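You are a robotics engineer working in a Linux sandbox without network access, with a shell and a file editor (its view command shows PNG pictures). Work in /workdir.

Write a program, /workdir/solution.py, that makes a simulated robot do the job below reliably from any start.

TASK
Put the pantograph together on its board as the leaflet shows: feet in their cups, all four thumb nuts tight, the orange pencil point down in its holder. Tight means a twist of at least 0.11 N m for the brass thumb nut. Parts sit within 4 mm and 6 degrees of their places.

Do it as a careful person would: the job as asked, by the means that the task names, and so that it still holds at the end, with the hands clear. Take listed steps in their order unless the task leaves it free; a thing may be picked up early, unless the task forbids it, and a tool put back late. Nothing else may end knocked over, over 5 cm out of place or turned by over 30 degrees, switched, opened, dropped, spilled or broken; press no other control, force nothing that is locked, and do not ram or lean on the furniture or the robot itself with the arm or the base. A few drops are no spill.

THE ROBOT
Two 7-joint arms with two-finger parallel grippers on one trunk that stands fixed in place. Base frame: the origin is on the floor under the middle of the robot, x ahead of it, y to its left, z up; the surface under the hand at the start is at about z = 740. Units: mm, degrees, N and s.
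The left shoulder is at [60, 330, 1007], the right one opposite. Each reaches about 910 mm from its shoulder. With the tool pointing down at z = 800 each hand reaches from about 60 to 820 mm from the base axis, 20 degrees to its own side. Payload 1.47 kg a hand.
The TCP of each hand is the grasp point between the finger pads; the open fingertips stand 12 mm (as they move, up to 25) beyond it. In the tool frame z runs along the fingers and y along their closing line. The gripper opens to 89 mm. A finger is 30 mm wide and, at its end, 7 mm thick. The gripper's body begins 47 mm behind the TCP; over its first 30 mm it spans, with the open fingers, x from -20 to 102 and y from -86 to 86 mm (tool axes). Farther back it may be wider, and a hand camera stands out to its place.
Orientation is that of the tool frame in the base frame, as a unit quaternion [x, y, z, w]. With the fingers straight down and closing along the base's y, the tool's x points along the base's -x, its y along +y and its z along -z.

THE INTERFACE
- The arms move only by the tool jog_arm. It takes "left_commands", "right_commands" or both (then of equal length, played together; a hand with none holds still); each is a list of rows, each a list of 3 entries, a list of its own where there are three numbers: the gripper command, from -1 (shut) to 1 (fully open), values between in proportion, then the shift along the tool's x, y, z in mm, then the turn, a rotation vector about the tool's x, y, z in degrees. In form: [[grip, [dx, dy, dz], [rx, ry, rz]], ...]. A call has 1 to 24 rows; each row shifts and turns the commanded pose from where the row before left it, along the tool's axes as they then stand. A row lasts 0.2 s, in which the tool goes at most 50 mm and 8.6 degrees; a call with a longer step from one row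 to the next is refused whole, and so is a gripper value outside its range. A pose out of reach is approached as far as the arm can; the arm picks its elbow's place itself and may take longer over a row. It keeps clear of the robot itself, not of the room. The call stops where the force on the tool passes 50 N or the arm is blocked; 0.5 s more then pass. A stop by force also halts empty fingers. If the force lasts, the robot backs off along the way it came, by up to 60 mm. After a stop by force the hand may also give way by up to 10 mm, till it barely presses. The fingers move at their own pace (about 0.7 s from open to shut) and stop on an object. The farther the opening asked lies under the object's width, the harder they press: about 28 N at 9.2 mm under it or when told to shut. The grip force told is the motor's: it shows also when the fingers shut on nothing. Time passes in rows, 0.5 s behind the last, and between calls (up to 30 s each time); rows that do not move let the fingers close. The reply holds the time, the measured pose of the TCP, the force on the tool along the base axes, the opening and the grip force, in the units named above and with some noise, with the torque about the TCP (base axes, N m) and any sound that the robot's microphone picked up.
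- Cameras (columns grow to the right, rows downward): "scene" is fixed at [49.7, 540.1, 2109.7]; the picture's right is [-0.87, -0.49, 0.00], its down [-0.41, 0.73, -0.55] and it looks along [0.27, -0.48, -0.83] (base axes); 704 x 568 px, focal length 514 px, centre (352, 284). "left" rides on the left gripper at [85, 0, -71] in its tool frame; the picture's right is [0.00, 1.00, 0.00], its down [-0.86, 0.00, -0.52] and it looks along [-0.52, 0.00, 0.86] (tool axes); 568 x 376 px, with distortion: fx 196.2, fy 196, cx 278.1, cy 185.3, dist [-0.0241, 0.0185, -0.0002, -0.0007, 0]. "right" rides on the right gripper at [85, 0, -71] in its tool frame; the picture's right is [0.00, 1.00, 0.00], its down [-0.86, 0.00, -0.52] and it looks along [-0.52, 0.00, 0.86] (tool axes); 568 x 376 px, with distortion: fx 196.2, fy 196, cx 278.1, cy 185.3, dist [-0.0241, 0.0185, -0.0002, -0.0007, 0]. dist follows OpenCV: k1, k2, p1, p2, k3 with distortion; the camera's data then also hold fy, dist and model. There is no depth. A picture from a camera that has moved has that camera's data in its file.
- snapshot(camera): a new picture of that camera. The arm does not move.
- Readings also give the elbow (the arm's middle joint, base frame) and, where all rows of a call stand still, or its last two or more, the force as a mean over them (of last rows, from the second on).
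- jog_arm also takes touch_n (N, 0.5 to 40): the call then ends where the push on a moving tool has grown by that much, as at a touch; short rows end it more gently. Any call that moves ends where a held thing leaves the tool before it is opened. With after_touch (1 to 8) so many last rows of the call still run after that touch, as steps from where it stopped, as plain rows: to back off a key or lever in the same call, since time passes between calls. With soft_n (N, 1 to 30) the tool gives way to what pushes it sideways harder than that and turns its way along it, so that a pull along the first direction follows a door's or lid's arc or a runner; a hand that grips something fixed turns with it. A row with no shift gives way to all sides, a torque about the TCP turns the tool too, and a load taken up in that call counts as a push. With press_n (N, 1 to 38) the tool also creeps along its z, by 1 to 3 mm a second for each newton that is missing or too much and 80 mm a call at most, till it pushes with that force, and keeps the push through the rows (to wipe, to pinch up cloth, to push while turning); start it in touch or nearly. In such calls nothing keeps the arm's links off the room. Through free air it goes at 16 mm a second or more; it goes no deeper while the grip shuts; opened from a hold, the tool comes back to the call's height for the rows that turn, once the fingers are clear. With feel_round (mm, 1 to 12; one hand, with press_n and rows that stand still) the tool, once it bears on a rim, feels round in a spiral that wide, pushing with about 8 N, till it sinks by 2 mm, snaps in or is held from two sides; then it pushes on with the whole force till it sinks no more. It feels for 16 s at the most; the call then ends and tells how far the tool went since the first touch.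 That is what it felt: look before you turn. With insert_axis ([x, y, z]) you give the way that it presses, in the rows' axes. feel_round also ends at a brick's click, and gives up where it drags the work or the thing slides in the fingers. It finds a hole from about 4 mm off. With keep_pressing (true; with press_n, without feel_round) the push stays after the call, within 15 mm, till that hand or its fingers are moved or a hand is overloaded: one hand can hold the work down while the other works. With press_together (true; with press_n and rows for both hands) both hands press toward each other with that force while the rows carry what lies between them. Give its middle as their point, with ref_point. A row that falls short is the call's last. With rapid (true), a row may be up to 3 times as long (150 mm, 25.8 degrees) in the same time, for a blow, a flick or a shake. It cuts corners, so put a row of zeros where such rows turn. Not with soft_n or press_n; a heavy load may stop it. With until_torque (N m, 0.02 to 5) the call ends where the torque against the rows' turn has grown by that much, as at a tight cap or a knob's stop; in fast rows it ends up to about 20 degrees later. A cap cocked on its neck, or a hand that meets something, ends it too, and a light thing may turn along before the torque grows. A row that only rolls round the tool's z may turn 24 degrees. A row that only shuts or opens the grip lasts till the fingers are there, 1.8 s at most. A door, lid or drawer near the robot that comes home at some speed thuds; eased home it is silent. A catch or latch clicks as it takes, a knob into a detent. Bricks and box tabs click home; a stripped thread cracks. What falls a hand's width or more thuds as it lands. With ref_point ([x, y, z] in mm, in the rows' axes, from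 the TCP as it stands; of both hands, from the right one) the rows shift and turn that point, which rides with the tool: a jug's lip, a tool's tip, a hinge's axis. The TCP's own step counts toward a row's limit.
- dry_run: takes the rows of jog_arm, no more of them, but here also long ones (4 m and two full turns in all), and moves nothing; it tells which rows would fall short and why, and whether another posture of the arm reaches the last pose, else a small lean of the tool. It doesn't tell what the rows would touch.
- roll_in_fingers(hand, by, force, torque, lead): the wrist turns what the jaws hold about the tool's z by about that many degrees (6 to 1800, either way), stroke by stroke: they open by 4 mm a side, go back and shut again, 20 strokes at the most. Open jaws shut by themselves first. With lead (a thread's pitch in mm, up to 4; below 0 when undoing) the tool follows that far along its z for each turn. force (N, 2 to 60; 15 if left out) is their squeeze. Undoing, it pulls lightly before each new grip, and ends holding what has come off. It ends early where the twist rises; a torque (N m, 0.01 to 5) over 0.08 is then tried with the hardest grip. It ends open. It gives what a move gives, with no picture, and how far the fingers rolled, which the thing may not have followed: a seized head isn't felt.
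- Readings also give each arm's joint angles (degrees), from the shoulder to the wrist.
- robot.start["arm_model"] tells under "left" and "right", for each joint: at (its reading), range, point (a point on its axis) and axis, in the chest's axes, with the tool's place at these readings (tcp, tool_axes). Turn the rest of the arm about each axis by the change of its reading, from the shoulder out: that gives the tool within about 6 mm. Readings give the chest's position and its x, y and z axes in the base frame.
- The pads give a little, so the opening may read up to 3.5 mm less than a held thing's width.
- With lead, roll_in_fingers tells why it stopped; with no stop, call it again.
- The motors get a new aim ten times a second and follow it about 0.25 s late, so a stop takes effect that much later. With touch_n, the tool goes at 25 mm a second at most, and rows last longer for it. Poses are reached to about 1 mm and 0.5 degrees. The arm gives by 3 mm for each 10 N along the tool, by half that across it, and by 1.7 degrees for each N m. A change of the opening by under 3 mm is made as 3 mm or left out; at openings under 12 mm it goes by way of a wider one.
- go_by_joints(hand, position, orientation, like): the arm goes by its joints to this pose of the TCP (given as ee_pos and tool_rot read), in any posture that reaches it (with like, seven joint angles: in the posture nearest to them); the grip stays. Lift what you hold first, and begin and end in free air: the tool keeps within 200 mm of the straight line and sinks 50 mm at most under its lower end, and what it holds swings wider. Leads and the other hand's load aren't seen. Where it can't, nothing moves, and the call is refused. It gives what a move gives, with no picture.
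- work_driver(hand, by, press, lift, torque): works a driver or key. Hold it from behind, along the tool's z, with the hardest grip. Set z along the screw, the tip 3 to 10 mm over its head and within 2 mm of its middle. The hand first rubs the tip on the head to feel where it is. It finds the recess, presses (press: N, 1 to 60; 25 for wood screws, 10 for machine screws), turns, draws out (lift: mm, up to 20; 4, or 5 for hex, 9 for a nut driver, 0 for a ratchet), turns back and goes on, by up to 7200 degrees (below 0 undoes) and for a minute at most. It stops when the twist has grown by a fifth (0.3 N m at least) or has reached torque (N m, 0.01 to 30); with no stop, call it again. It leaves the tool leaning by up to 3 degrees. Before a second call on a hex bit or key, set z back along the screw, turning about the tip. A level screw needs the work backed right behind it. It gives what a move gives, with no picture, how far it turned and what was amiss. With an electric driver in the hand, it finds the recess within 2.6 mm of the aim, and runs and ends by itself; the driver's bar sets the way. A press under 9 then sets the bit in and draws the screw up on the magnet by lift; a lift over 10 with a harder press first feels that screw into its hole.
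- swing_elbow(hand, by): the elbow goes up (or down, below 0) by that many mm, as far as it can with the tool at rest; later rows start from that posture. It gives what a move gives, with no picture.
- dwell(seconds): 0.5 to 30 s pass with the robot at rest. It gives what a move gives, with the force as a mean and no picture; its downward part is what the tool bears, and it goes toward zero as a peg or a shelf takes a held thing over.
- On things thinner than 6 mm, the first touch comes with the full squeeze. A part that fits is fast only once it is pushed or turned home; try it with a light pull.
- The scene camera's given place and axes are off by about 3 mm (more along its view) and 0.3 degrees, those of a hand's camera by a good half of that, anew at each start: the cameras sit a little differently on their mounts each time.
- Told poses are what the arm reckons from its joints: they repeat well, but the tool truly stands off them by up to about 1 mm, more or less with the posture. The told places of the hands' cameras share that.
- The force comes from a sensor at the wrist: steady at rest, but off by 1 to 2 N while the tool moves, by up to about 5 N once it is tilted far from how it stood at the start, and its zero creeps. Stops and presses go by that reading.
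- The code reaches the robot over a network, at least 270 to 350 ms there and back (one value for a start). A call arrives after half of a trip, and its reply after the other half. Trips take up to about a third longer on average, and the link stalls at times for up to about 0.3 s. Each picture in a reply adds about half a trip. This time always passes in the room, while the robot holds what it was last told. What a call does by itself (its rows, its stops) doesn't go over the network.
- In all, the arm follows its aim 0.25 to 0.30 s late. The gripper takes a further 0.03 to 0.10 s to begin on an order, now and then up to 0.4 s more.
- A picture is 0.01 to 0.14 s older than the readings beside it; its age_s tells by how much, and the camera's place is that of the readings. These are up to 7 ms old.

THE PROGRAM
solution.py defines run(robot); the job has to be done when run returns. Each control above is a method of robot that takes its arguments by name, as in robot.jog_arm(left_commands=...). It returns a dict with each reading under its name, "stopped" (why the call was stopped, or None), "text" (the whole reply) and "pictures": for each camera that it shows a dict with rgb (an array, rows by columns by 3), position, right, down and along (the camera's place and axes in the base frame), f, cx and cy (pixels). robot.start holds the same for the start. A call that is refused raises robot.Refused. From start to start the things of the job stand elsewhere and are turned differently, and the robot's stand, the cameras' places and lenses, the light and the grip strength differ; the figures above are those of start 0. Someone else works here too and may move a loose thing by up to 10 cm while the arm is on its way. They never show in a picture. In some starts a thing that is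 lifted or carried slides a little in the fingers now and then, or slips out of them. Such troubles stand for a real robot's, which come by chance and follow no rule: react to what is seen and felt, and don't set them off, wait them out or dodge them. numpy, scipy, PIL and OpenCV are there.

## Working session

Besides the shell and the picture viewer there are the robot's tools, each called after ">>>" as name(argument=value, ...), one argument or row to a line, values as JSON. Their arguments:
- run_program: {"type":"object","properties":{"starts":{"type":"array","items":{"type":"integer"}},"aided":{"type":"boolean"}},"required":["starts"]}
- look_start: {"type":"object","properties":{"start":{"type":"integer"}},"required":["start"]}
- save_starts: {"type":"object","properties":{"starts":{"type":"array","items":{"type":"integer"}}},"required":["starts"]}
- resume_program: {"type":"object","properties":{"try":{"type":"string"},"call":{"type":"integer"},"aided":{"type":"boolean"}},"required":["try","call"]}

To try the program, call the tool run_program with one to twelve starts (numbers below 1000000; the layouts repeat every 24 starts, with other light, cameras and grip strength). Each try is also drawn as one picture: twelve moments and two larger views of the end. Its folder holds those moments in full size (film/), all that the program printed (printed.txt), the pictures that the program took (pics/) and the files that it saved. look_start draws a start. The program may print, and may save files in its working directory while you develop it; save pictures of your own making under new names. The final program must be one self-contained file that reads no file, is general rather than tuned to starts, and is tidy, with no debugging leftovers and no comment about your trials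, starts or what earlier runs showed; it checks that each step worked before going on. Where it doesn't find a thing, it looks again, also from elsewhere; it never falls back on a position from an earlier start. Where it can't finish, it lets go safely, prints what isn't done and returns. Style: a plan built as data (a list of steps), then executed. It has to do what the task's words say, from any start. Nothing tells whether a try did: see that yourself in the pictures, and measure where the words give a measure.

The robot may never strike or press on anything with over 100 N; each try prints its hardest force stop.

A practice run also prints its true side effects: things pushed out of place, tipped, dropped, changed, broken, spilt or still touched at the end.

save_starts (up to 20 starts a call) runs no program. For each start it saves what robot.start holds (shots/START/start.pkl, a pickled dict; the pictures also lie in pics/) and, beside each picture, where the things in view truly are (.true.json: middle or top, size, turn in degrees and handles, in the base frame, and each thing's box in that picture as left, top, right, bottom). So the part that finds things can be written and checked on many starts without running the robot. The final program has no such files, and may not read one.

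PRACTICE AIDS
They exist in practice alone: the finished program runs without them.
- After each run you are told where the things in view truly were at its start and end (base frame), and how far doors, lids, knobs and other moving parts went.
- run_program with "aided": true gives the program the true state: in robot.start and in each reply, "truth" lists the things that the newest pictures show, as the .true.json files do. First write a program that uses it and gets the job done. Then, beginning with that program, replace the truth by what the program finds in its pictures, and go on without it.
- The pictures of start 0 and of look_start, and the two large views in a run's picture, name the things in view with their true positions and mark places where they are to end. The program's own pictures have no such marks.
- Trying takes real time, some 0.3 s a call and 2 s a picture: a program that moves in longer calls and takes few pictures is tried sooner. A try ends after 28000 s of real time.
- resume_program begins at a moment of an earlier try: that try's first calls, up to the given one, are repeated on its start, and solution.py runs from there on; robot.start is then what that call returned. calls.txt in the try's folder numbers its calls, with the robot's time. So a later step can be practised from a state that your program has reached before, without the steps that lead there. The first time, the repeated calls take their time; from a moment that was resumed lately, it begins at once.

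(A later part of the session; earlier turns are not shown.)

```bash
cd /workdir && cat src/40_arm.py
```

```text
# ---------------------------------------------------------------- moving

class Arm:
    """One arm: turns wanted poses into rows and keeps its newest readings."""

    def __init__(self, robot, side):
        self.robot, self.side = robot, side
        self.asked, self.mount = 89.0, Pose()
        self.read(robot.start)
        self.aim = self.tool

    def read(self, reply):
        side = self.side
        self.reply = reply
        self.tool = Pose(reply[side + "_ee_pos"], Rotation.from_quat(reply[side + "_tool_rot"]).as_matrix())
        self.force = np.array(reply[side + "_force"], float)
        self.torque = np.array(reply[side + "_ft_torque"], float)
        self.opening = float(reply[side + "_grip_width"])
        self.joints = np.array(reply[side + "_joint angles"], float)

    def row(self, start, end):
        step = start.inverse() @ end
        return [float(np.clip(self.asked / 44.5 - 1.0, -1.0, 1.0)), step.p.tolist(), turn_of(step.R).tolist()]

    def send(self, rows, end, **options):
        """Plays rows that lead to `end`; tells whether they all ran."""
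        self.read(self.robot.jog_arm(**{self.side + "_commands": rows}, **options))
        self.aim = end
        self.resync()
        return not self.reply["stopped"]

    def follow(self, poses, **options):
        for first in range(0, len(poses), 24):
            batch = [self.aim] + poses[first:first + 24]
            if not self.send([self.row(a, b) for a, b in zip(batch, batch[1:])], batch[-1], **options):
                return False
        return True

    def line(self, start, goal, step=40.0):
        """Poses on the straight way, turning the way round that the wrist allows."""
        first = angles_of(start.R)
        change = wrap(angles_of(goal.R) - first)
        if abs(change[0]) > 40.0:
            outward = [bearing(pose.p - SHOULDER[self.side]) for pose in (start, goal)]
            spins = [wrap(angles_of(pose.R)[0] - way) for pose, way in zip((start, goal), outward)]
            change[0] = spins[1] - spins[0] + outward[1] - outward[0]
        count = max(1, math.ceil(np.linalg.norm(goal.p - start.p) / step), math.ceil(np.abs(change).sum() / 8.4))
        return [Pose(start.p + (goal.p - start.p) * i / count, attitude(*(first + change * i / count)))
                for i in range(1, count + 1)]

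    def move(self, goal, step=40.0, **options):
        return self.follow(self.line(self.aim, goal, step), **options)

    def travel(self, goal, relief, load=()):
        """Goes up, across and down to a pose, as low as the hand and the points it carries allow."""
        points = np.vstack([*hand_points(round(self.opening)), *load])
        least_bend = min(30.0, *posture(self.side, stack([self.aim, goal]))[2]) - 1.0
        height = min(self.aim.p[2], goal.p[2])
        for _ in range(8):
            up, over = (pose.raised(max(0.0, height - pose.p[2])) for pose in (self.aim, goal))
            across = [eased(self.side, pose, FULL_REACH, least_bend) for pose in [up] + self.line(up, over, 30.0)]
            lack = 12.0 - relief.gap(stack(across), points, relief.wide).min()
            if lack < 0.0 or height > 1000.0:
                break
            height += lack + 3.0
        poses = [self.aim]
        for pose in self.line(self.aim, across[0], 20.0) + across + self.line(across[-1], goal, 20.0):
            if np.linalg.norm(pose.p - poses[-1].p) > 0.01 or np.abs(pose.R - poses[-1].R).max() > 1e-4:
                poses += self.line(poses[-1], pose, 48.0)
        twisted = np.cumsum(abs(np.diff(posture(self.side, stack(poses + [goal]))[1])))
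        for stretch in np.unique(twisted // 45.0):
            part = [pose for pose, twist in zip(poses[1:] + [goal], twisted) if twist // 45.0 == stretch]
            if not self.follow(part) or np.linalg.norm(self.tool.p - part[-1].p) > 6.0:
                raise Trouble(f"the {self.side} hand did not get to {np.round(goal.p)}: {self.reply['stopped']}")
            self.tidy()

    def jump(self, goal):
        """Goes by the joints, high over the table, into the posture with the elbow on top."""
        mirror = 1.0 if self.side == "right" else -1.0
        _, twist, bend, spin = posture(self.side, goal)
        like = [mirror * bearing(goal.p - SHOULDER[self.side]), 15.0, 0.0, 110.0, mirror * twist, bend, mirror * spin]
        self.read(self.robot.go_by_joints(hand=self.side, position=goal.p.tolist(), like=[float(angle) for angle in like],
                                          orientation=Rotation.from_matrix(goal.R).as_quat().tolist()))
        self.aim = goal
        self.resync()

    def resync(self):
        if self.reply["stopped"] or np.linalg.norm(self.tool.p - self.aim.p) > 6.0:
            self.aim = self.tool

    def tidy(self):
        """Brings the elbow back on top: rows let it drift, until the shoulder runs out of travel."""
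        aim = self.aim
        if 28.0 < abs(self.joints[2]) < 75.0 and self.joints[1] > 12.0:
            self.read(self.robot.swing_elbow(hand=self.side, by=250.0))
            self.resync()
        elif abs(self.joints[2]) > 28.0:
            self.move(eased(self.side, aim.raised(max(0.0, SAFE_HEIGHT - aim.p[2]))))
            self.jump(self.aim)
            self.move(aim, 25.0)

    def settle(self, goal, within=0.2, tries=5):
        """Goes to a pose nearby and corrects the aim until the measured pose is the wanted one."""
        self.follow(self.line(self.aim, goal, 8.0) + [goal] * 3)
        for _ in range(tries):
            shift, twist = goal.p - self.tool.p, turn_of(goal.R @ self.tool.R.T)
            if np.linalg.norm(shift) < within and np.linalg.norm(twist) < within * 0.7:
                return
            self.follow([Pose(self.aim.p + shift, turn(twist) @ self.aim.R)] * 4)

    def lower(self, height, force=3.0):
        """Goes gently down to that height, on past what only rubs; gives how far above it the hand ends."""
        for _ in range(5):
            before = self.tool.p[2]
            if self.move(self.aim.raised(height - self.aim.p[2]), 1.5, touch_n=force) or before - self.tool.p[2] < 1.0:
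                break
        return self.tool.p[2] - height

    def grip(self, opening):
        self.asked = opening
        self.send([self.row(self.aim, self.aim)], self.aim)
        return self.opening

    def rest(self):
        self.read(self.robot.dwell(seconds=0.5))

    def look(self):
        self.rest()
        return View(self.robot.snapshot(camera=self.side)["pictures"][self.side], self.tool, self.opening, self.mount)

    def facing(self, point, distance, swing, high, lean=0.0):
        """A tool pose that has the point `high` degrees above the middle of the picture, from about that far.

        The hand is spun by `swing` from having its camera outward, and leans outward as far as the reach asks.
        """
        for lean in np.arange(lean, lean + 31.0, 5.0):
            R = attitude(bearing(point - SHOULDER[self.side]), lean) @ turn(-UP * swing)
            sight = R @ turn([0.0, high - CAMERA_TILT, 0.0]) @ UP
            tool = Pose(point - sight * distance - R @ CAMERA_IN_TOOL, R)
            if posture(self.side, tool)[0] < EASY_REACH:
                break
        return eased(self.side, tool)
```

```bash
cd /workdir && cat src/50_bench.py src/60_bars.py
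```

```text
# ---------------------------------------------------------------- looking and handling

SURVEY = {"left": ((545, 420), (685, 400), (685, 130), (545, 110)),
          "right": ((535, -120), (685, -100), (695, -340), (535, -360))}
REST = {"left": Pose((550, 490, SAFE_HEIGHT), attitude(18, 5)), "right": Pose((550, -490, SAFE_HEIGHT), attitude(-18, 5))}
GAUGE_LOOKS = ((230, 80, 5), (230, 0, 0, 25), (230, -80, 5))
BAR_LOOKS = ((205, 75, 5), (205, -75, 5))
NUT_LOOKS = ((155, 105, 0), (155, 0, 0), (155, -105, 0))


def pad_way(tool):
    """The way out of a grip: as near to straight up as the plane of the pads allows."""
    return unit(UP - tool.R[:, 1] * tool.R[2, 1])


def levelled(pose, pitch_limit, roll_limit):
    """The pose without such small tilts as a resting thing does not have."""
    yaw, pitch, roll = Rotation.from_matrix(pose.R).as_euler("ZYX", degrees=True)
    angles = [yaw, pitch * (abs(pitch) > pitch_limit), roll * (abs(roll) > roll_limit)]
    return Pose(pose.p, Rotation.from_euler("ZYX", angles, degrees=True).as_matrix())


def resting(pose, views, relief):
    """A nut's pose, set square on the ground where the pictures and the ground allow no other way to lie."""
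    heights = relief.height(ring(12.0, 0.0) + pose.p, relief.top).clip(TABLE)
    for tilt, height in ((0.0, 10.0), (180.0, 6.0)):
        if abs(pose.tilt - tilt) < (25.0 if np.ptp(heights) < 1.0 else 9.0):
            ground = min(heights, key=lambda ground: abs(ground + height - pose.p[2]))
            if abs(ground + height - pose.p[2]) < 3.0:
                return fit(NUT, Pose((*pose.p[:2], ground + height), turn([tilt, 0, 0])), views, (2, 2, 0, 0, 0, 0))[0]
    return pose


class Bench:
    """The two arms, and what is known of the things on the table."""

    def __init__(self, robot):
        self.arms = {side: Arm(robot, side) for side in SHOULDER}
        self.parked = set()
        self.backdrop = np.full(FIELD.shape[:2], TABLE + 140.0, np.float32)
        self.board, self.trays, self.nuts = Thing(BOARD), [], []
        self.parts = {kind: Thing(kind) for kind in (RED, GREEN, BLUE, YELLOW, PENCIL)}
        self.things = {BOARD: self.board, **self.parts}
        self.chance = np.random.default_rng(0)

    def where(self, kind):
        return self.things[kind].pose

    def movables(self, *but):
        return [thing for thing in [*self.parts.values(), *self.nuts] if thing.pose and thing not in but]

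    def relief(self, *but):
        return Relief([self.board] * bool(self.board.pose) + self.trays + self.movables(*but), self.backdrop)

    def park(self, side):
        if side not in self.parked:
            self.arms[side].travel(REST[side], self.relief())
            self.parked.add(side)

    def arm(self, side):
        """That arm, with the other one out of its way."""
        self.park("left" if side == "right" else "right")
        self.parked.discard(side)
        return self.arms[side]

    def nearer(self, point):
        """The hand to look at a point with: the one at work, unless the other is much nearer."""
        return min(SHOULDER, key=lambda side: np.linalg.norm(point - SHOULDER[side]) + 60.0 * (side in self.parked))

    def look_from(self, side, point, stands):
        """Pictures of a point, one from each stand as `Arm.facing` takes it."""
        arm, relief, views = self.arm(side), self.relief(), []
        if arm.asked < 89.0:
            arm.grip(89.0)
        for stand in stands:
            tool = arm.facing(point, *stand)
            lack = 15.0 - relief.gap(stack([tool]), np.vstack(hand_points(89)), relief.wide)[0]
            arm.travel(eased(side, tool.raised(max(0.0, lack))), relief)
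            views.append(arm.look())
        return views

    def sweep(self):
        """Pictures of the whole table, by hand."""
        pictures = {side: [] for side in SURVEY}
        for side, stops in SURVEY.items():
            self.park(side)
            arm = self.arm(side)
            arm.grip(89.0)
            for x, y in stops:
                arm.jump(Pose((x, y, SAFE_HEIGHT + 5.0), attitude(0.0, CAMERA_TILT)))
                pictures[side].append(arm.look())
        return pictures

    def survey(self):
        """Finds the board, gauges each camera's seat on it, and finds all the rest."""
        for side, arm in self.arms.items():
            arm.jump(REST[side])
            self.parked.add(side)
        pictures = self.sweep()
        views = pictures["left"] + pictures["right"]
        board = find_board(views)
        if board is None:
            raise Trouble("the board is not to be seen")
        for side in ("right", "left"):
            own = pictures[side] + self.look_from(side, board([-30, 0, 0]), GAUGE_LOOKS)
            board, _, seat = fit(BOARD, board, own, (3, 3, 0.3, 0, 0, 1), (6, 4, 3, 2, 1.5), (2, 2, 3, 0.25, 0.25, 0.25))
            self.arms[side].mount = self.arms[side].mount @ seat
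        self.board.pose = board
        self.trays = find_trays(views, board)
        for kind, thing in self.parts.items():
            thing.pose = find_pencil(views) if kind is PENCIL else find_bar(kind, views)
        self.backdrop = find_backdrop(views, board)
        self.nuts += [Thing(NUT, Pose(spot)) for spot in self.loose_nut_spots(views)]

    def loose_nut_spots(self, views):
        """Places on the table that look like a nut and are none of the known things."""
        known = self.movables() + [Thing(SOCKET, self.trays[0].pose)]
        spots = nut_spots([view.without(known) for view in views])
        relief = Relief([], self.backdrop)
        return [spot for spot in spots if relief.height(spot, relief.top) < TABLE + 30.0
                and all(np.linalg.norm((spot - nut.pose.p)[:2]) > 20.0 for nut in known if nut.kind is NUT)]

    def search(self, thing, views):
        """The thing's pose in these pictures, if they show it."""
        if thing.kind is PENCIL:
            return find_pencil(views)
        if thing.kind is not NUT:
            pose = find_bar(thing.kind, views)
            return pose and levelled(pose, 2.0, 10.0)
        last, thing.pose = thing.pose.p, None
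        spot = min(self.loose_nut_spots(views), key=lambda spot: np.linalg.norm(spot - last), default=None)
        if spot is None or np.linalg.norm(spot - last) > 130.0:
            return None
        if np.linalg.norm(spot - last) > 45.0:
            return Pose(spot)
        views = [view.without(self.movables()) for view in views]
        pose = find_nut(views, spot)
        return pose and resting(pose, views, self.relief())

    def locate(self, thing):
        """Finds a thing anew: where it was last seen, else anywhere on the table. Gives the close pictures."""
        for _ in range(3):
            if not thing.pose and thing.kind is not NUT:
                thing.pose = self.search(thing, sum(self.sweep().values(), []))
            if thing.pose:
                middle = thing.pose(thing.kind.corners).mean(0)
                views = self.look_from(self.nearer(middle), middle, NUT_LOOKS if thing.kind is NUT else BAR_LOOKS)
                thing.pose = self.search(thing, views)
                if thing.pose and np.linalg.norm(thing.pose(thing.kind.corners).mean(0) - middle) < 30.0:
                    return views
        raise Trouble(f"the {thing.kind.name} is not to be found")

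    def pick(self, thing, side, number, tool, views):
        """Takes a thing with that grip; gives its pose in the tool's frame."""
        arm, grips, kind = self.arm(side), GRIPS[thing.kind], thing.kind
        grip = grips.tools[number]
        thing.pose = tool @ grip.inverse()
        arm.grip(grips.openings[number])
        arm.travel(tool.shifted(40.0 * pad_way(tool)), self.relief())
        others = self.movables(thing)
        close = arm.look().without(others)
        if fit(kind, thing.pose, [close], (2, 2, 1, 1, 1, 1))[1] < 0.4:
            raise Trouble(f"the {kind.name} is no longer where it was")
        slack = (2, 2, 1, 0, 0.3, 1) if kind.half else (2, 2, 0.5, 0, 0, 0)
        thing.pose, _ = fit(kind, thing.pose, [close] * 2 + [view.without(others) for view in views], slack)
        tool = thing.pose @ grip
        above = tool.shifted(28.0 * pad_way(tool))
        arm.settle(above, 0.5)
        if not arm.move(arm.aim.shifted(tool.p - above.p), 5.0, touch_n=4.0) and np.linalg.norm(arm.tool.p - tool.p) > 1.5:
            raise Trouble(f"something is in the way of the fingers at the {kind.name}")
        arm.settle(tool, 0.5, 1)
        held = arm.tool.inverse() @ thing.pose
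        if abs(arm.grip(0.0) - grips.widths[number]) > 2.0:
            raise Trouble(f"the fingers did not close on the {kind.name} as they should")
        if not arm.move(arm.aim.raised(24.0), 6.0):
            raise Trouble(f"the {kind.name} did not come up: {arm.reply['stopped']}")
        return self.in_hand(arm, thing, squared(kind, held), [arm.look()])

    def in_hand(self, arm, thing, held, views):
        """The pose of the held thing in the tool's frame, as pictures show it."""
        views = [view.from_tool() for view in views]
        slack = np.array([3, 0.3, 1.5, 0.2, 1, 0.1] if thing.kind.half else [1, 0.5, 0.5, 0, 2, 0])
        if abs(held.R[1, 1]) < 0.7:
            slack = slack[[0, 2, 1, 3, 5, 4]]
        pose, support = fit(thing.kind, held, views, slack, (4, 3, 2, 1.5, 1.5))
        if support < 0.7:
            guesses = [held.shifted([shift, 0, 0]) for shift in (0, -8, 8)] + [held.shifted([0, 0, 5])]
            guesses += [held.turned([0, angle, 0], np.array([0, 0, 18.0])) for angle in (-8, 8)]
            other, better = best_fit(thing.kind, guesses, views, 5.0 * slack)
            if better > support + 0.08:
                pose, support = other, better
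        thing.pose = arm.tool @ pose
        if support < 0.35 or arm.opening < 3.0:
            raise Trouble(f"the {thing.kind.name} is not in the fingers")
        return pose

    def carry(self, arm, thing, held, pose):
        try:
            arm.travel(pose @ held.inverse(), self.relief(thing), [held(thing.kind.points)])
        finally:
            thing.pose = arm.tool @ held

    def let_go(self, arm, opening):
        arm.grip(opening)
        arm.move(arm.aim.shifted(30.0 * pad_way(arm.tool)), 10.0, touch_n=8.0)

    def put_down(self, arm, thing, held, pose, opening):
        self.carry(arm, thing, held, pose.raised(14.0))
        held = self.in_hand(arm, thing, held, [arm.look()])
        tool = pose @ held.inverse()
        arm.move(tool.raised(8.0))
        arm.move(tool.raised(-1.0), 1.5, touch_n=2.5)
        thing.pose = arm.tool @ held
        self.let_go(arm, opening)

    def fetch(self, thing, wanted, doubt):
        """Gets a thing into a hand with one of the wanted grips, putting it down for a new grip if need be.

        Gives the arm, the grip's number and the thing's pose in the tool's frame. The more `doubt`,
        the more the choice strays from the grip that looks best.
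        """
        grips = GRIPS[thing.kind]
        for _ in range(5):
            views = self.locate(thing)
            relief = self.relief(thing)
            costs, tools = {}, {}
            for side in SHOULDER:
                costs[side], tools[side] = grips.costs(side, thing.pose, relief)
                costs[side] += doubt * self.chance.random(len(grips.prices))
            cost, side = min(((costs[side] + wanted[side]).min(), side) for side in SHOULDER)
            number, place = (costs[side] + wanted[side]).argmin(), None
            if thing.kind is NUT and thing.pose.tilt > 0.1:
                cost = np.inf
            if cost > RELAY_PRICE:
                relay = grips.relay(relief, costs, wanted)
                if relay[0] + RELAY_PRICE < cost:
                    cost, side, number, place = relay
            if not np.isfinite(cost):
                raise Trouble(f"no hand can get a useful grip on the {thing.kind.name}")
            held = self.pick(thing, side, number, tools[side][number], views)
            if place is None:
                return self.arms[side], number, held
            self.put_down(self.arms[side], thing, held, place, grips.openings[number])
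        raise Trouble(f"the {thing.kind.name} does not come to lie as it should")

    def recover(self):
        """Sets down whatever a hand holds and lifts it clear."""
        for side, arm in self.arms.items():
            if side not in self.parked:
                if arm.asked < 1.0 and arm.opening > 3.0:
                    arm.move(arm.aim.raised(TABLE + 20.0 - arm.aim.p[2]), 4.0, touch_n=3.0)
                self.let_go(arm, max(arm.asked, arm.opening + 14.0))


RELAY_PRICE = 5.0


def squared(kind, held):
    """A thing's pose in the tool's frame once the pads have centred it and turned it parallel to them."""
    if kind.half:
        axis = held.R[:, 1 + np.argmax(abs(held.R[1, 1:]))]
        goal = np.array([0.0, np.sign(axis[1]), 0.0])
    else:
        axis = held.R[:, 2]
        goal = unit(axis * [1.0, 0.0, 1.0])
    return Pose(held.p * [1.0, 0.0, 1.0], turn(np.degrees(np.cross(axis, goal))) @ held.R)


# ---------------------------------------------------------------- the bars

def spanning(first, second, offset=0.0):
    """The pose of a level bar with two of its points over these; `offset` is their middle along it."""
    return Pose((first + second) / 2.0, turn(UP * bearing(second - first))) @ Pose([-offset, 0.0, 0.0])


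def bar_place(kind, where):
    """Where a bar belongs, going by what it is to rest on; `where` gives the pose of a kind of thing."""
    if kind in (RED, GREEN):
        board = where(BOARD)
        return spanning(*board([PIVOT, APEX] if kind is RED else [TRACER, BLUE_JOINT])).raised(17.0)
    red, green = where(RED), where(GREEN)
    if kind is BLUE:
        return spanning(red([110, 0, 0]), green([55, 0, 0]), -55.0).raised(6.0)
    return spanning(green([-55, 0, 0]), red([0, 0, 0])).raised(6.0)


def misfit(kind, pose, place):
    """How far the worse end of a bar is from its place: sideways, and in height."""
    ends = box((12.0 - kind.half, kind.half - 12.0), (0,), (0,))
    way = -1 if kind is YELLOW and pose.R[:, 0] @ place.R[:, 0] < 0 else 1
    miss = pose(ends)[::way] - place(ends)
    return np.linalg.norm(miss[:, :2], axis=1).max(), abs(miss[:, 2]).max()


def search_pattern(spacing):
    """Sideways offsets to try one after the other, the first of them none."""
    return [np.zeros(3)] + [spacing * heading(angle) for angle in (0, 180, 90, 270)] + [
        1.5 * spacing * heading(angle) for angle in (45, 225, 135, 315)]


def sighted(bench, thing, views, carried=lambda view: []):
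    """Where these pictures show a thing whose place is known, with their own small error."""
    shown = [view.without(bench.movables(thing) + carried(view)) for view in views]
    pose, share = fit(thing.kind, thing.pose, shown, (1.5, 1.5, 1.5, 0, 0, 0.3), (3, 2, 1.5, 1.5))
    return pose if share > 0.4 else thing.pose


def check_bar(bench, kind):
    """Looks whether a bar sits in its place."""
    thing = bench.parts[kind]
    place = bar_place(kind, bench.where)
    views = bench.look_from(bench.nearer(place.p), place.p, BAR_LOOKS)
    board = sighted(bench, bench.board, views)
    above = [bench.parts[other] for other in (BLUE, YELLOW) if other is not kind] + bench.nuts
    way = spun(UP * 180.0 * (place.R[:, 0] @ thing.pose.R[:, 0] < 0))
    pose, share = best_fit(kind, [place @ way, thing.pose], [view.without(above) for view in views], (3, 3, 3, 2, 3, 2))
    thing.pose = bench.board.pose @ board.inverse() @ pose
    aside, high = misfit(kind, thing.pose, place)
    note("check", kind.name, share, aside, high, place.inverse()(thing.pose(box((12.0 - kind.half, kind.half - 12.0), (0,), (0,)))).ravel(), board.p - bench.board.pose.p)
    if share < 0.4 or aside > 3.5 or high > (2.0 if kind in (RED, GREEN) else 4.0):
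        raise Trouble(f"the {kind.name} does not sit in its place")
    thing.pose = flat(*thing.pose.p[:2], place.p[2], thing.pose.yaw)


def seat_bar(bench, kind, doubt):
    thing, grips = bench.parts[kind], GRIPS[kind]
    place = bar_place(kind, bench.where)
    options = {side: grips.costs(side, place, bench.relief(thing)) for side in SHOULDER}
    arm, number, held = bench.fetch(thing, {side: cost + grips.prices for side, (cost, _) in options.items()}, doubt)
    if (options[arm.side][1][number] @ held).R[:, 0] @ place.R[:, 0] < 0:
        held = held @ spun(UP * 180.0)
    clear = 3.0 + {RED: 15.0, GREEN: 3.0, BLUE: 18.0, YELLOW: 18.0}[kind]
    views = []
    for aside in (-30.0, 30.0):
        bench.carry(arm, thing, held, (place @ Pose([0.0, aside, 0.0])).raised(clear + 22.0))
        views.append(arm.look())
    held = bench.in_hand(arm, thing, held, views)
    place = bar_place(kind, lambda other: sighted(bench, bench.things[other], views, lambda view: [Thing(kind, view.tool @ held)]))
    arm.move((place @ held.inverse()).raised(clear + 22.0))
    for offset in search_pattern(1.3):
        tool = (place @ held.inverse()).shifted(place.R @ offset)
        arm.settle(tool.raised(clear))
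        left = arm.lower(tool.p[2] - 2.0)
        f = arm.force, arm.torque
        held = bench.in_hand(arm, thing, held, [arm.look()])
        note("seat", kind.name, offset, left - 2.0, misfit(kind, thing.pose, place), arm.tool.p - tool.p, *f)
        if misfit(kind, thing.pose, place)[1] < min(4.0, clear - 3.6):
            break
        arm.move(arm.aim.raised(clear + 4.0), 4.0)
    else:
        raise Trouble(f"the {kind.name} does not go down in its place")
    bench.let_go(arm, grips.openings[number])
    check_bar(bench, kind)
```

```bash
cd /workdir && cat src/20_view.py src/30_find.py
```

```text
# ---------------------------------------------------------------- pictures

def ramp(value, low, high):
    return np.clip((value - low) / (high - low), 0.0, 1.0).astype(np.float32)


def tone_map(rgb, tone):
    """For each pixel, how much it looks like that material, from 0 to 1."""
    r, g, b = np.moveaxis(cv2.GaussianBlur(rgb, (0, 0), 0.7), -1, 0)
    if tone == "red":
        return ramp((r - g - abs(g - b)) / (r + 15), 0.05, 0.55)
    if tone == "green":
        return ramp((g - np.maximum(r, b)) / (g + 15), 0.05, 0.35)
    if tone == "blue":
        return ramp((b - np.maximum(r, g)) / (b + 15), 0.2, 0.42)
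    if tone in ("brass", "yellow"):
        gold = ramp((g - b - 2 * np.maximum(0, g - 1.1 * r) - 2 * np.maximum(0, 0.55 * r - g)) / (g + 12), 0.28, 0.55)
        return gold if tone == "brass" else gold * ramp((g - b) / (r + 3), 0.55, 0.7)
    if tone == "orange":
        return ramp((r - g) / (r + 5), 0.35, 0.52) * ramp((g - b) / (r + 5), 0.08, 0.2)
    if tone == "wood":
        return ramp((r - b) / (r + 15), 0.08, 0.22)
    brightest = np.maximum(np.maximum(r, g), b)
    around = cv2.blur(cv2.dilate(brightest, np.ones((25, 25), np.uint8)), (25, 25))
    dark = 1.0 - ramp(brightest / (around + 1.0), 0.22, 0.55)
    if tone == "black":
        return dark
    colour = (brightest - np.minimum(np.minimum(r, g), b)) / (brightest + 15)
    return (1.0 - dark) * (1.0 - ramp(colour, 0.1, 0.2))


def within(hull, pixels):
    sides = np.roll(hull, -1, 0) - hull
    cross = sides[:, 0] * (pixels[:, 1:] - hull[:, 1]) - sides[:, 1] * (pixels[:, :1] - hull[:, 0])
    return np.all(cross >= 0, 1) | np.all(cross <= 0, 1)


class View:
    """One picture of a hand camera, with the place it was taken from."""

    def __init__(self, picture, tool, opening, mount=Pose()):
        rgb = np.asarray(picture["rgb"], np.float32)
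        grey = np.median(rgb[-18:-3, 230:330].reshape(-1, 3), 0) + 1.0
        self.rgb = rgb * (grey[1] / grey)
        axes = np.array([picture["right"], picture["down"], picture["along"]], float).T
        self.pose = Pose(picture["position"], Rotation.from_matrix(axes).as_matrix()) @ mount
        self.focal = np.array([picture["f"], picture.get("fy", picture["f"])], float)
        self.centre = np.array([picture["cx"], picture["cy"]], float)
        self.dist = np.array(picture.get("dist", np.zeros(5)), float)
        self.tool, self.tones = tool, {}
        self.free = np.zeros(rgb.shape[:2], np.float32)
        self.free[3:-3, 3:-3] = 1.0
        y, tip = opening / 2.0, finger_tip(opening)
        link = np.vstack([box((-15, 15), (y, y + 18), (tip - 42,)), box((-15, 15), (y, y + 58), (-52,))])
        for corners in [box(*spans) for spans in finger_boxes(opening)] + [link]:
            self.cover(tool(corners))
            self.cover(tool(corners * [1, -1, 1]))
        self.cover(tool(box((-20, 20), (-62, 62), (-44, -68))))

    def normalised(self, points, pose=None):
        pose = pose or self.pose
        q = (np.asarray(points, float) - pose.p) @ pose.R
        return q[..., :2] / np.maximum(q[..., 2:], 1.0)

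    def project(self, points, pose=None):
        n = self.normalised(points, pose)
        x, y = n[..., 0], n[..., 1]
        k1, k2, p1, p2, k3 = self.dist
        r2 = np.minimum(x * x + y * y, 3.6)
        gain = 1.0 + r2 * (k1 + r2 * (k2 + r2 * k3))
        near = np.clip(n, -2.0, 2.0)
        across = 2 * near[..., 0] * near[..., 1]
        u = x * gain + p1 * across + p2 * (r2 + 2 * near[..., 0] ** 2)
        v = y * gain + p2 * across + p1 * (r2 + 2 * near[..., 1] ** 2)
        return np.clip(np.stack([u, v], -1) * self.focal + self.centre, -9000.0, 9000.0)

    def sample(self, pixels, image):
        pixels = np.asarray(pixels, np.float32)
        return cv2.remap(image, pixels[..., 0], pixels[..., 1], cv2.INTER_LINEAR)

    def at(self, points, image):
        return self.sample(self.project(points)[None], image)[0]

    def tone(self, name):
        if name not in self.tones:
            self.tones[name] = tone_map(self.rgb, name)
        return self.tones[name]

    def paint(self, image, points, value, margin=0):
        hull = cv2.convexHull(np.round(self.project(points)).astype(np.int32))
        cv2.fillConvexPoly(image, hull, value)
        if margin:
            cv2.polylines(image, [hull], True, value, 2 * margin)

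    def cover(self, points, margin=3):
        """Leaves out the part of the picture that these points span."""
        self.paint(self.free, points, 0.0, margin)

    def without(self, things):
        """The picture with these things left out."""
        view = copy.copy(self)
        view.free = self.free.copy()
        for thing in things:
            for piece in thing.kind.solids:
                view.cover(thing.pose(piece.points), 2)
        return view

    def from_tool(self):
        """The picture as placed in the tool's frame."""
        view = copy.copy(self)
        view.pose = self.tool.inverse() @ self.pose
        return view

    def silhouette(self, points):
        """Points all round the outline of a convex piece."""
        order = cv2.convexHull(self.normalised(points).astype(np.float32) * 200, returnPoints=False)[:, 0]
        corners = points[np.append(order, order[0])]
        way = np.append(0.0, np.cumsum(np.linalg.norm(np.diff(self.project(corners), axis=0), axis=1)))
        count = int(np.clip(way[-1] / 2.0, 16, 300))
        marks = np.arange(count) * way[-1] / count
        return np.stack([np.interp(marks, way, corners[:, k]) for k in range(3)], 1)

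    def outlines(self, kind, pose):
        """For each piece, the visible points of its outline, their pixels and their outward directions."""
        eye = pose.inverse()(self.pose.p)
        hulls = [(other, cv2.convexHull(self.project(pose(other.points)).astype(np.float32))[:, 0]) for other in kind.solids]
        for piece in kind.fitted:
            if piece.hole:
                points = piece.points[:32]
                middle = points.mean(0)
                if np.sign(middle[2]) * unit(eye - middle)[2] < 0.4:
                    continue
                wall_seen = np.sum((points - middle) * (eye - points), 1) < 0
                points = pose(np.where(wall_seen[:, None], piece.points[-32:], points))
            else:
                points = self.silhouette(pose(piece.points))
            pixels = self.project(points)
            normals = unit(np.roll(pixels, -1, 0) - np.roll(pixels, 1, 0) + 1e-9)[:, ::-1] * [1.0, -1.0]
            normals *= np.sign(np.sum(normals * (pixels - pixels.mean(0))))
            seen = self.sample(pixels[None], self.free)[0] > 0.99
            for other, hull in hulls if seen.sum() >= 4 else ():
                in_front = (eye[2] > piece.high <= other.low + 0.01) or (eye[2] < piece.low >= other.high - 0.01)
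                if other is not piece and (in_front or other.tone == piece.tone and not piece.hole):
                    seen &= ~within(hull, pixels + 1.5 * normals)
            if seen.sum() >= 4:
                yield piece, points[seen], pixels[seen], normals[seen]

    def edges(self, piece, ground, pixels, normals, reach):
        """Where along the normals the picture shows a piece's edge, in pixels, and how clearly."""
        steps = np.arange(-reach - 3.0, reach + 3.01, 0.5)
        lines = pixels[:, None] + steps[None, :, None] * normals[:, None]
        colour = self.sample(lines, self.rgb)
        if piece.tone == "other":
            usual = self.sample(lines[:, -4:], self.tone(ground)) > 0.5
            usual = np.median(colour[:, -4:][usual] if usual.any() else colour[:, -1], 0)
            tone = ramp(np.linalg.norm(colour - usual, axis=-1) / (np.linalg.norm(usual) + 15), 0.12, 0.45)
        else:
            tone = self.sample(lines, self.tone(piece.tone))
        fall = (tone[:, 3:-9] - tone[:, 9:-3]) * self.sample(lines, self.free)[:, 9:-3]
        best = np.argmax(fall * (1.0 - 0.3 * (steps[6:-6] / reach) ** 2), 1)
        rows = np.arange(len(best))
        mix = np.array([[1.0, 0.5, 0.2], [-1.0, 0.5, 0.2], [0.0, -1.0, 0.2]], np.float32)
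        offset = steps[6:-6][best]
        for _ in range(2):
            across = offset[:, None] + np.arange(-2.5, 2.51, 0.5)
            window = self.sample(pixels[:, None] + across[..., None] * normals[:, None], self.rgb) @ mix
            outside = window[:, -2:].mean(1)
            contrast = window[:, :2].mean(1) - outside
            share = np.einsum("nsc,nc->ns", window - outside[:, None], contrast) / (np.sum(contrast ** 2, 1)[:, None] + 1.0)
            offset = offset + np.clip(0.5 * np.clip(share[:, 1:-1], 0.0, 1.0).sum(1) - 2.25, -0.8, 0.8)
        return pixels + normals * offset[:, None], np.clip(fall[rows, best], 0.0, 1.0)


def nudged(pose, change):
    return pose @ Pose(change[:3], turn(change[3:6]))


def fit(kind, pose, views, slack, reaches=(6, 4, 2, 1.5), mount=None):
    """Lays a model's outlines on the pictures; gives the pose and the share of them that is borne out.

    `slack` is how far each of the six freedoms may be expected to be off, in the thing's own axes.
    With `mount`, the slack of the camera on its mount, that is fitted too and given as a third result.
    """
    slack = np.concatenate([slack, np.full(6, 1e-4) if mount is None else mount, [0.25]]).astype(float)
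    free = np.flatnonzero(slack > 1e-3)
    change, support = np.zeros(13), 0.0
    cameras = [view.pose for view in views]
    for reach in reaches:
        now = nudged(pose, change)
        found = []
        for view, camera in zip(views, cameras):
            parts = [(now.inverse()(points), normals, *view.edges(piece, kind.tone, pixels, normals, reach),
                      np.full(len(points), float(not piece.hole and piece.tone != "other")))
                     for piece, points, pixels, normals in view.outlines(kind, now)]
            if parts:
                found.append((view, camera, *map(np.concatenate, zip(*parts))))
        if not found:
            break
        strength = np.concatenate([item[5] for item in found])
        weight = np.where(strength > 0.25, strength, 0.0)

        def misses(change):
            placed, seat = nudged(pose, change), nudged(Pose(), change[6:12])
            return np.concatenate([np.sum((view.project(placed(points), camera @ seat) - goal) * normals, 1) + swells * change[12]
                                   for view, camera, points, normals, goal, _, swells in found])

        miss = misses(change)
        slope = np.stack([(misses(change + np.eye(13)[i] * 0.02) - miss) / 0.02 for i in free], 1)
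        step = np.zeros(len(free))
        for scale in np.geomspace(reach, max(0.5, reach / 4.0), 5):
            trust = weight / (1.0 + ((miss + slope @ step) / scale) ** 2) ** 2
            prior = 1.0 / slack[free] ** 2
            step = -np.linalg.solve(slope.T * trust @ slope + np.diag(prior), slope.T * trust @ miss + prior * change[free])
        change[free] += step
        support = float(np.mean(np.minimum(1.0, 1.5 * weight) * np.exp(-(misses(change) / 1.2) ** 2)))
        support *= min(1.0, len(weight) / 24.0)
        for view, camera in zip(views, cameras):
            view.pose = nudged(camera, change[6:12])
    if mount is None:
        return nudged(pose, change), support
    return nudged(pose, change), support, nudged(Pose(), change[6:12])


# ---------------------------------------------------------------- finding things

CELL = 3.0
FIELD = np.stack(np.meshgrid(np.arange(430.0, 1030.0, CELL), np.arange(-640.0, 680.0, CELL)), -1)
PATCH = np.stack(np.meshgrid(np.arange(-40.0, 41.0), np.arange(-40.0, 41.0), [0.0]), -1)[:, :, 0]


def disc(size):
    return cv2.getStructuringElement(cv2.MORPH_ELLIPSE, (size, size))


def seen_from_above(view, image, z):
    """A picture's values laid out on the level plane at that height, and where they are known."""
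    pixels = view.project(np.dstack([FIELD, np.full(FIELD.shape[:2], z)]))
    free = view.sample(pixels, view.free)
    return view.sample(pixels, image) * free, free


def best_rectangles(evidence, length, width, rim, step):
    """For each yaw, the place where a rectangle of that size stands out most; best first."""
    half = int(math.hypot(length, width) / 2 / CELL + rim / CELL) + 1
    offsets = np.stack(np.meshgrid(*[np.arange(-half, half + 1) * CELL] * 2), -1)
    found = []
    for yaw in np.arange(0.0, 180.0, step):
        along, across = abs(offsets @ heading(yaw)[:2]), abs(offsets @ heading(yaw + 90)[:2])
        inside = (along < length / 2) & (across < width / 2)
        around = (along < length / 2 + rim) & (across < width / 2 + rim) & ~inside
        kernel = (inside / inside.sum() - 0.7 * around / around.sum()).astype(np.float32)
        _, score, _, (col, row) = cv2.minMaxLoc(cv2.filter2D(evidence, -1, kernel, borderType=cv2.BORDER_CONSTANT))
        found.append((score, FIELD[row, col], yaw))
    return sorted(found, key=lambda item: -item[0])


def merged(views, tone, z):
    layers = [seen_from_above(view, view.tone(tone), z) for view in views]
    return sum(layer[0] for layer in layers) / np.maximum(sum(layer[1] for layer in layers), 0.5)


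def likeness(views, points, tone):
    """How much the pictures show that tone at these points, where they show them."""
    free = np.array([view.at(points, view.free) for view in views])
    values = np.array([view.at(points, view.tone(tone)) for view in views])
    return float((free * values).sum() / (free.sum() + 0.2 * len(points)))


def find_board(views):
    white = merged(views, "white", BOARD_TOP)
    _, (x, y), yaw = best_rectangles(white, 380.0, 250.0, 12.0, 2.0)[0]
    tries = []
    for way in (yaw, yaw + 180.0):
        pose, _ = fit(SHEET, flat(x, y, BOARD_TOP, way), views, (9, 9, 0, 0, 0, 3), (8, 4, 2))
        tries.append(fit(BOARD, pose, views, (3, 3, 0, 0, 0, 1), (4, 2, 1.5)))
    pose, support = max(tries, key=lambda item: item[1])
    return pose if support > 0.3 else None


def find_trays(views, board):
    """The wooden side boards left and right of the board."""
    wood = merged(views, "wood", TRAY_TOP) * (FIELD[..., 0] > 500.0)
    trays = []
    for kind, sign in ((STAND_TRAY, 1.0), (RACK_TRAY, -1.0)):
        _, (x, y), yaw = best_rectangles(wood * (sign * (FIELD[..., 1] - board.p[1]) > 0), 280.0, 180.0, 12.0, 2.0)[0]
        trays.append(Thing(kind, fit(kind, flat(x, y, TRAY_TOP, wrap(2 * yaw) / 2), views, (6, 6, 0, 0, 0, 2), (5, 3, 2))[0]))
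    return trays


def find_backdrop(views, board):
    """Heights over the field: the table, a little less past its edges, and the leaflet leaning back behind the board."""
    local = abs(board.inverse()(np.dstack([FIELD, np.zeros(FIELD.shape[:2])])))
    outside = np.maximum(local[..., 0] - 190.0, local[..., 1] - 125.0)
    colour = np.dstack([sum(seen_from_above(view, view.rgb[..., k].copy(), TABLE)[0] for view in views) for k in range(3)])
    hue = colour / (colour.sum(-1, keepdims=True) + 1.0)
    usual = np.median(hue[(outside > 6.0) & (outside < 30.0)], 0)
    table = cv2.morphologyEx((np.linalg.norm(hue - usual, axis=-1) < 0.035).astype(np.uint8), cv2.MORPH_OPEN, disc(7))
    cv2.fillConvexPoly(table, cv2.convexHull(cv2.findNonZero(table | (outside < 0.0))), 1)
    paper = (merged(views, "white", TABLE) > 0.5) & (outside > 15.0) & (FIELD[..., 0] > board.p[0] + 100.0)
    behind = np.cumsum(np.maximum.accumulate(cv2.morphologyEx(paper.astype(np.uint8), cv2.MORPH_OPEN, disc(5)), 1), 1) * CELL
    return (TABLE - 1.0 + table + np.minimum(3.0 * behind, 270.0)).astype(np.float32)


def on_ray(view, point, z):
    return view.pose.p + (point - view.pose.p) * (z - view.pose.p[2]) / (point[2] - view.pose.p[2])


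def dark_parts_shown(kind, pose, views):
    """How dark the pictures are where a bar's feet or pencil holder would show beside its body."""
    total = count = 0.0
    for view in views:
        region = np.zeros_like(view.free)
        for piece in kind.solids:
            if piece.tone == "black":
                view.paint(region, pose(piece.points), 1.0)
        view.paint(region, pose(kind.fitted[0].points), 0.0, 1)
        region *= view.free
        total, count = total + (region * view.tone("black")).sum(), count + region.sum()
    return total / (count + 10.0)


def best_fit(kind, guesses, views, slack, bonus=lambda pose: 0.0):
    """The best of several guesses at a thing's pose, refined, and how well the pictures bear it out."""
    tries = [(0.0, guess, 0.0) for guess in guesses]
    for keep, reaches in ((len(tries), (6, 4)), (4, (4, 3, 2, 1.5))):
        fits = [fit(kind, pose, views, slack, reaches) for _, pose, _ in tries[:keep]]
        tries = sorted(((support + bonus(pose), pose, support) for pose, support in fits), key=lambda item: -item[0])
    return tries[0][1:]


def showing(views, point, count):
    """The nearest few pictures that show a point."""
    views = [view for view in views if view.at([point], view.free)[0] > 0.5]
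    return sorted(views, key=lambda view: np.linalg.norm(view.pose.p - point))[:count]


def find_rod(views, tone, half, width):
    """The pose, x along it, of a long thing of that tone that lies about level."""
    line = np.linspace(-half + 6, half - 6, 24)[:, None] * [1.0, 0.0, 0.0]
    sightings = [(0.15, None)]
    for view in views:
        evidence, _ = seen_from_above(view, view.tone(tone), 765.0)
        if evidence.sum() > width * half / 30.0:
            _, (x, y), yaw = best_rectangles(evidence, 2.0 * half, width, 12.0, 3.0)[0]
            for z in np.arange(TABLE + 4.0, TABLE + 48.0, 4.0):
                pose = Pose(on_ray(view, np.array([x, y, 765.0]), z), turn(UP * yaw))
                sightings.append((likeness(views, pose(line), tone), pose))
    pose = max(sightings, key=lambda item: item[0])[1]
    if pose is None:
        return None
    shifts = np.arange(-half - 80.0, half + 81.0, 2.0)
    line = pose(shifts[:, None] * [1.0, 0.0, 0.0])
    shown = np.array([view.at(line, view.free) > 0.9 for view in views])
    values = np.where(shown, [view.at(line, view.tone(tone)) for view in views], 0.0)
    evidence = (values.max(0) + values.sum(0) / np.maximum(shown.sum(0), 1) - 0.6) * shown.any(0)
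    return pose @ Pose([shifts[np.argmax(np.convolve(evidence, np.ones(round(half) + 1), "same"))], 0.0, 0.0])


def find_bar(kind, views):
    pose = find_rod(views, kind.tone, kind.half, 18.0)
    if pose is None:
        return None
    views = showing(views, pose.p, 4)
    turns = [(0.0, 0.0)] if kind is YELLOW else [(way, roll) for way in (0, 180) for roll in (0, 100, -100, 180)]
    shifts = (0.0, 10.0, 20.0) if kind is BLUE else (0.0,)
    guesses = [pose @ spun(UP * way) @ Pose([shift, 0, 0], turn([roll, 0, 0])) for way, roll in turns for shift in shifts]
    pose, support = best_fit(kind, guesses, views, (8, 6, 6, 4, 5, 4),
                             lambda pose: 0.5 * dark_parts_shown(kind, pose, views) + 0.05 * pose.R[2, 2])
    return pose if support > 0.3 else None


def find_pencil(views):
    """The pencil's pose: its point, with z toward the blunt end."""
    standing = np.min([merged(views, "orange", z) for z in (808.0, 824.0, 840.0)], 0)
    _, score, _, (col, row) = cv2.minMaxLoc(cv2.GaussianBlur(standing, (0, 0), 1.0))
    if score > 0.15:
        guesses = [Pose((*FIELD[row, col], TRAY_TOP))]
    else:
        lying = find_rod(views, "orange", 46.0, 10.0)
        if lying is None:
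            return None
        guesses = [lying @ Pose(R=turn([0, way, 0])) @ Pose(-60.0 * UP) for way in (90.0, -90.0)]
    pose, support = best_fit(PENCIL, guesses, showing(views, guesses[0](80.0 * UP), 4), (4, 4, 2, 3, 3, 0))
    return pose if support > 0.3 else None


def nut_spots(views):
    """Places that look like a thumb nut, clearest first."""
    total = weight = 0.0
    for view in views:
        pixels = view.project(np.dstack([FIELD, np.full(FIELD.shape[:2], TABLE + 15.0)]))
        seen = view.sample(pixels, view.free) / (1.0 + np.sum((FIELD - view.pose.p[:2]) ** 2, -1) / 200.0 ** 2) ** 2
        total, weight = total + seen * view.sample(pixels, view.tone("brass")), weight + seen
    brass = (total / (weight + 0.05)).astype(np.float32)
    score = cv2.GaussianBlur(brass, (0, 0), 2.0) - 0.7 * cv2.GaussianBlur(brass, (0, 0), 7.0)
    spots = []
    while len(spots) < 8:
        _, best, _, (col, row) = cv2.minMaxLoc(score)
        if best < 0.15:
            break
        spots.append(np.array([*FIELD[row, col], TABLE + 15.0]))
        cv2.circle(score, (col, row), 6, 0.0, -1)
    return spots


def find_nut(views, spot):
    """The pose of the nut near a spot, from close pictures; z points away from its collar."""
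    rays = []
    for view in views:
        region = np.zeros_like(view.free)
        view.paint(region, spot + lathe((17, -10), (17, 10)), 1.0)
        weight = view.sample(view.project(spot + PATCH), view.tone("brass") * view.free * region)
        if weight.sum() > 60.0:
            way = unit(spot + np.tensordot(weight, PATCH, 2) / weight.sum() - view.pose.p)
            rays.append((np.eye(3) - np.outer(way, way), view.pose.p))
    if len(rays) < 2:
        return None
    middle = np.linalg.solve(sum(across for across, _ in rays) + 0.02 * np.eye(3),
                             sum(across @ eye for across, eye in rays) + 0.02 * spot)
    turns = [np.zeros(3), heading(0) * 180.0] + [heading(way) * tilt for tilt in (30, 60, 90, 130) for way in range(0, 360, 45)]
    pose, support = best_fit(NUT, [Pose(middle, turn(vector)) for vector in turns], views, (4, 4, 4, 12, 12, 0))
    return pose if support > 0.4 else None
```

>>> resume_program(
  try="019_start5",
  call=385,
)

```text
start 5: the program ran to its end; ended at 766 s after 3 calls; force stops 0; side effects: none; picture: runs/020_start5/film.png
truly, at the start (base frame, mm): pantograph board middle [717.0, 89.0, 760.0], turned -88.0 degrees; red pantograph bar middle [727.0, 450.0, 768.0], turned 0.0 degrees; green pantograph bar middle [708.0, 365.0, 764.0], turned 169.0 degrees; blue pantograph bar middle [735.0, -150.0, 770.0], turned 0.0 degrees; yellow pantograph bar middle [735.0, -210.0, 773.0], turned 0.0 degrees; jumbo pencil middle [737.0, 511.0, 801.0], turned -90.0 degrees; brass thumb nut middle [596.0, -335.0, 748.0], turned -21.0 degrees; brass thumb nut middle [713.0, -313.0, 752.0], turned 175.0 degrees; brass thumb nut middle [617.0, -212.0, 757.0], turned -164.0 degrees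; brass thumb nut middle [883.0, -244.0, 752.0], turned -117.0 degrees; upper bar board middle [735.0, -210.0, 755.0], turned -90.0 degrees
truly, at the end (base frame, mm): pantograph board middle [717.0, 89.0, 760.0], turned -88.0 degrees; red pantograph bar middle [733.0, 181.0, 771.0], turned -40.0 degrees; green pantograph bar middle [697.0, 69.0, 771.0], turned -40.0 degrees; blue pantograph bar middle [739.0, 34.0, 772.0], turned -136.0 degrees; yellow pantograph bar middle [694.0, 143.0, 775.0], turned 44.0 degrees; jumbo pencil middle [737.0, 511.0, 801.0], turned -90.0 degrees; brass thumb nut middle [596.0, -335.0, 748.0], turned -21.0 degrees; brass thumb nut middle [713.0, -313.0, 752.0], turned 175.0 degrees; brass thumb nut middle [655.0, 105.0, 789.0], turned -113.0 degrees; brass thumb nut middle [883.0, -244.0, 752.0], turned -117.0 degrees; upper bar board middle [735.0, -210.0, 755.0], turned -90.0 degrees; lower bar board middle [727.0, 450.0, 765.0], turned -90.0 degrees; pantograph leaflet middle [1036.0, 148.0, 873.0], turned -97.0 degrees
Refused('row 1 steps farther than a row can; nothing moved')
```

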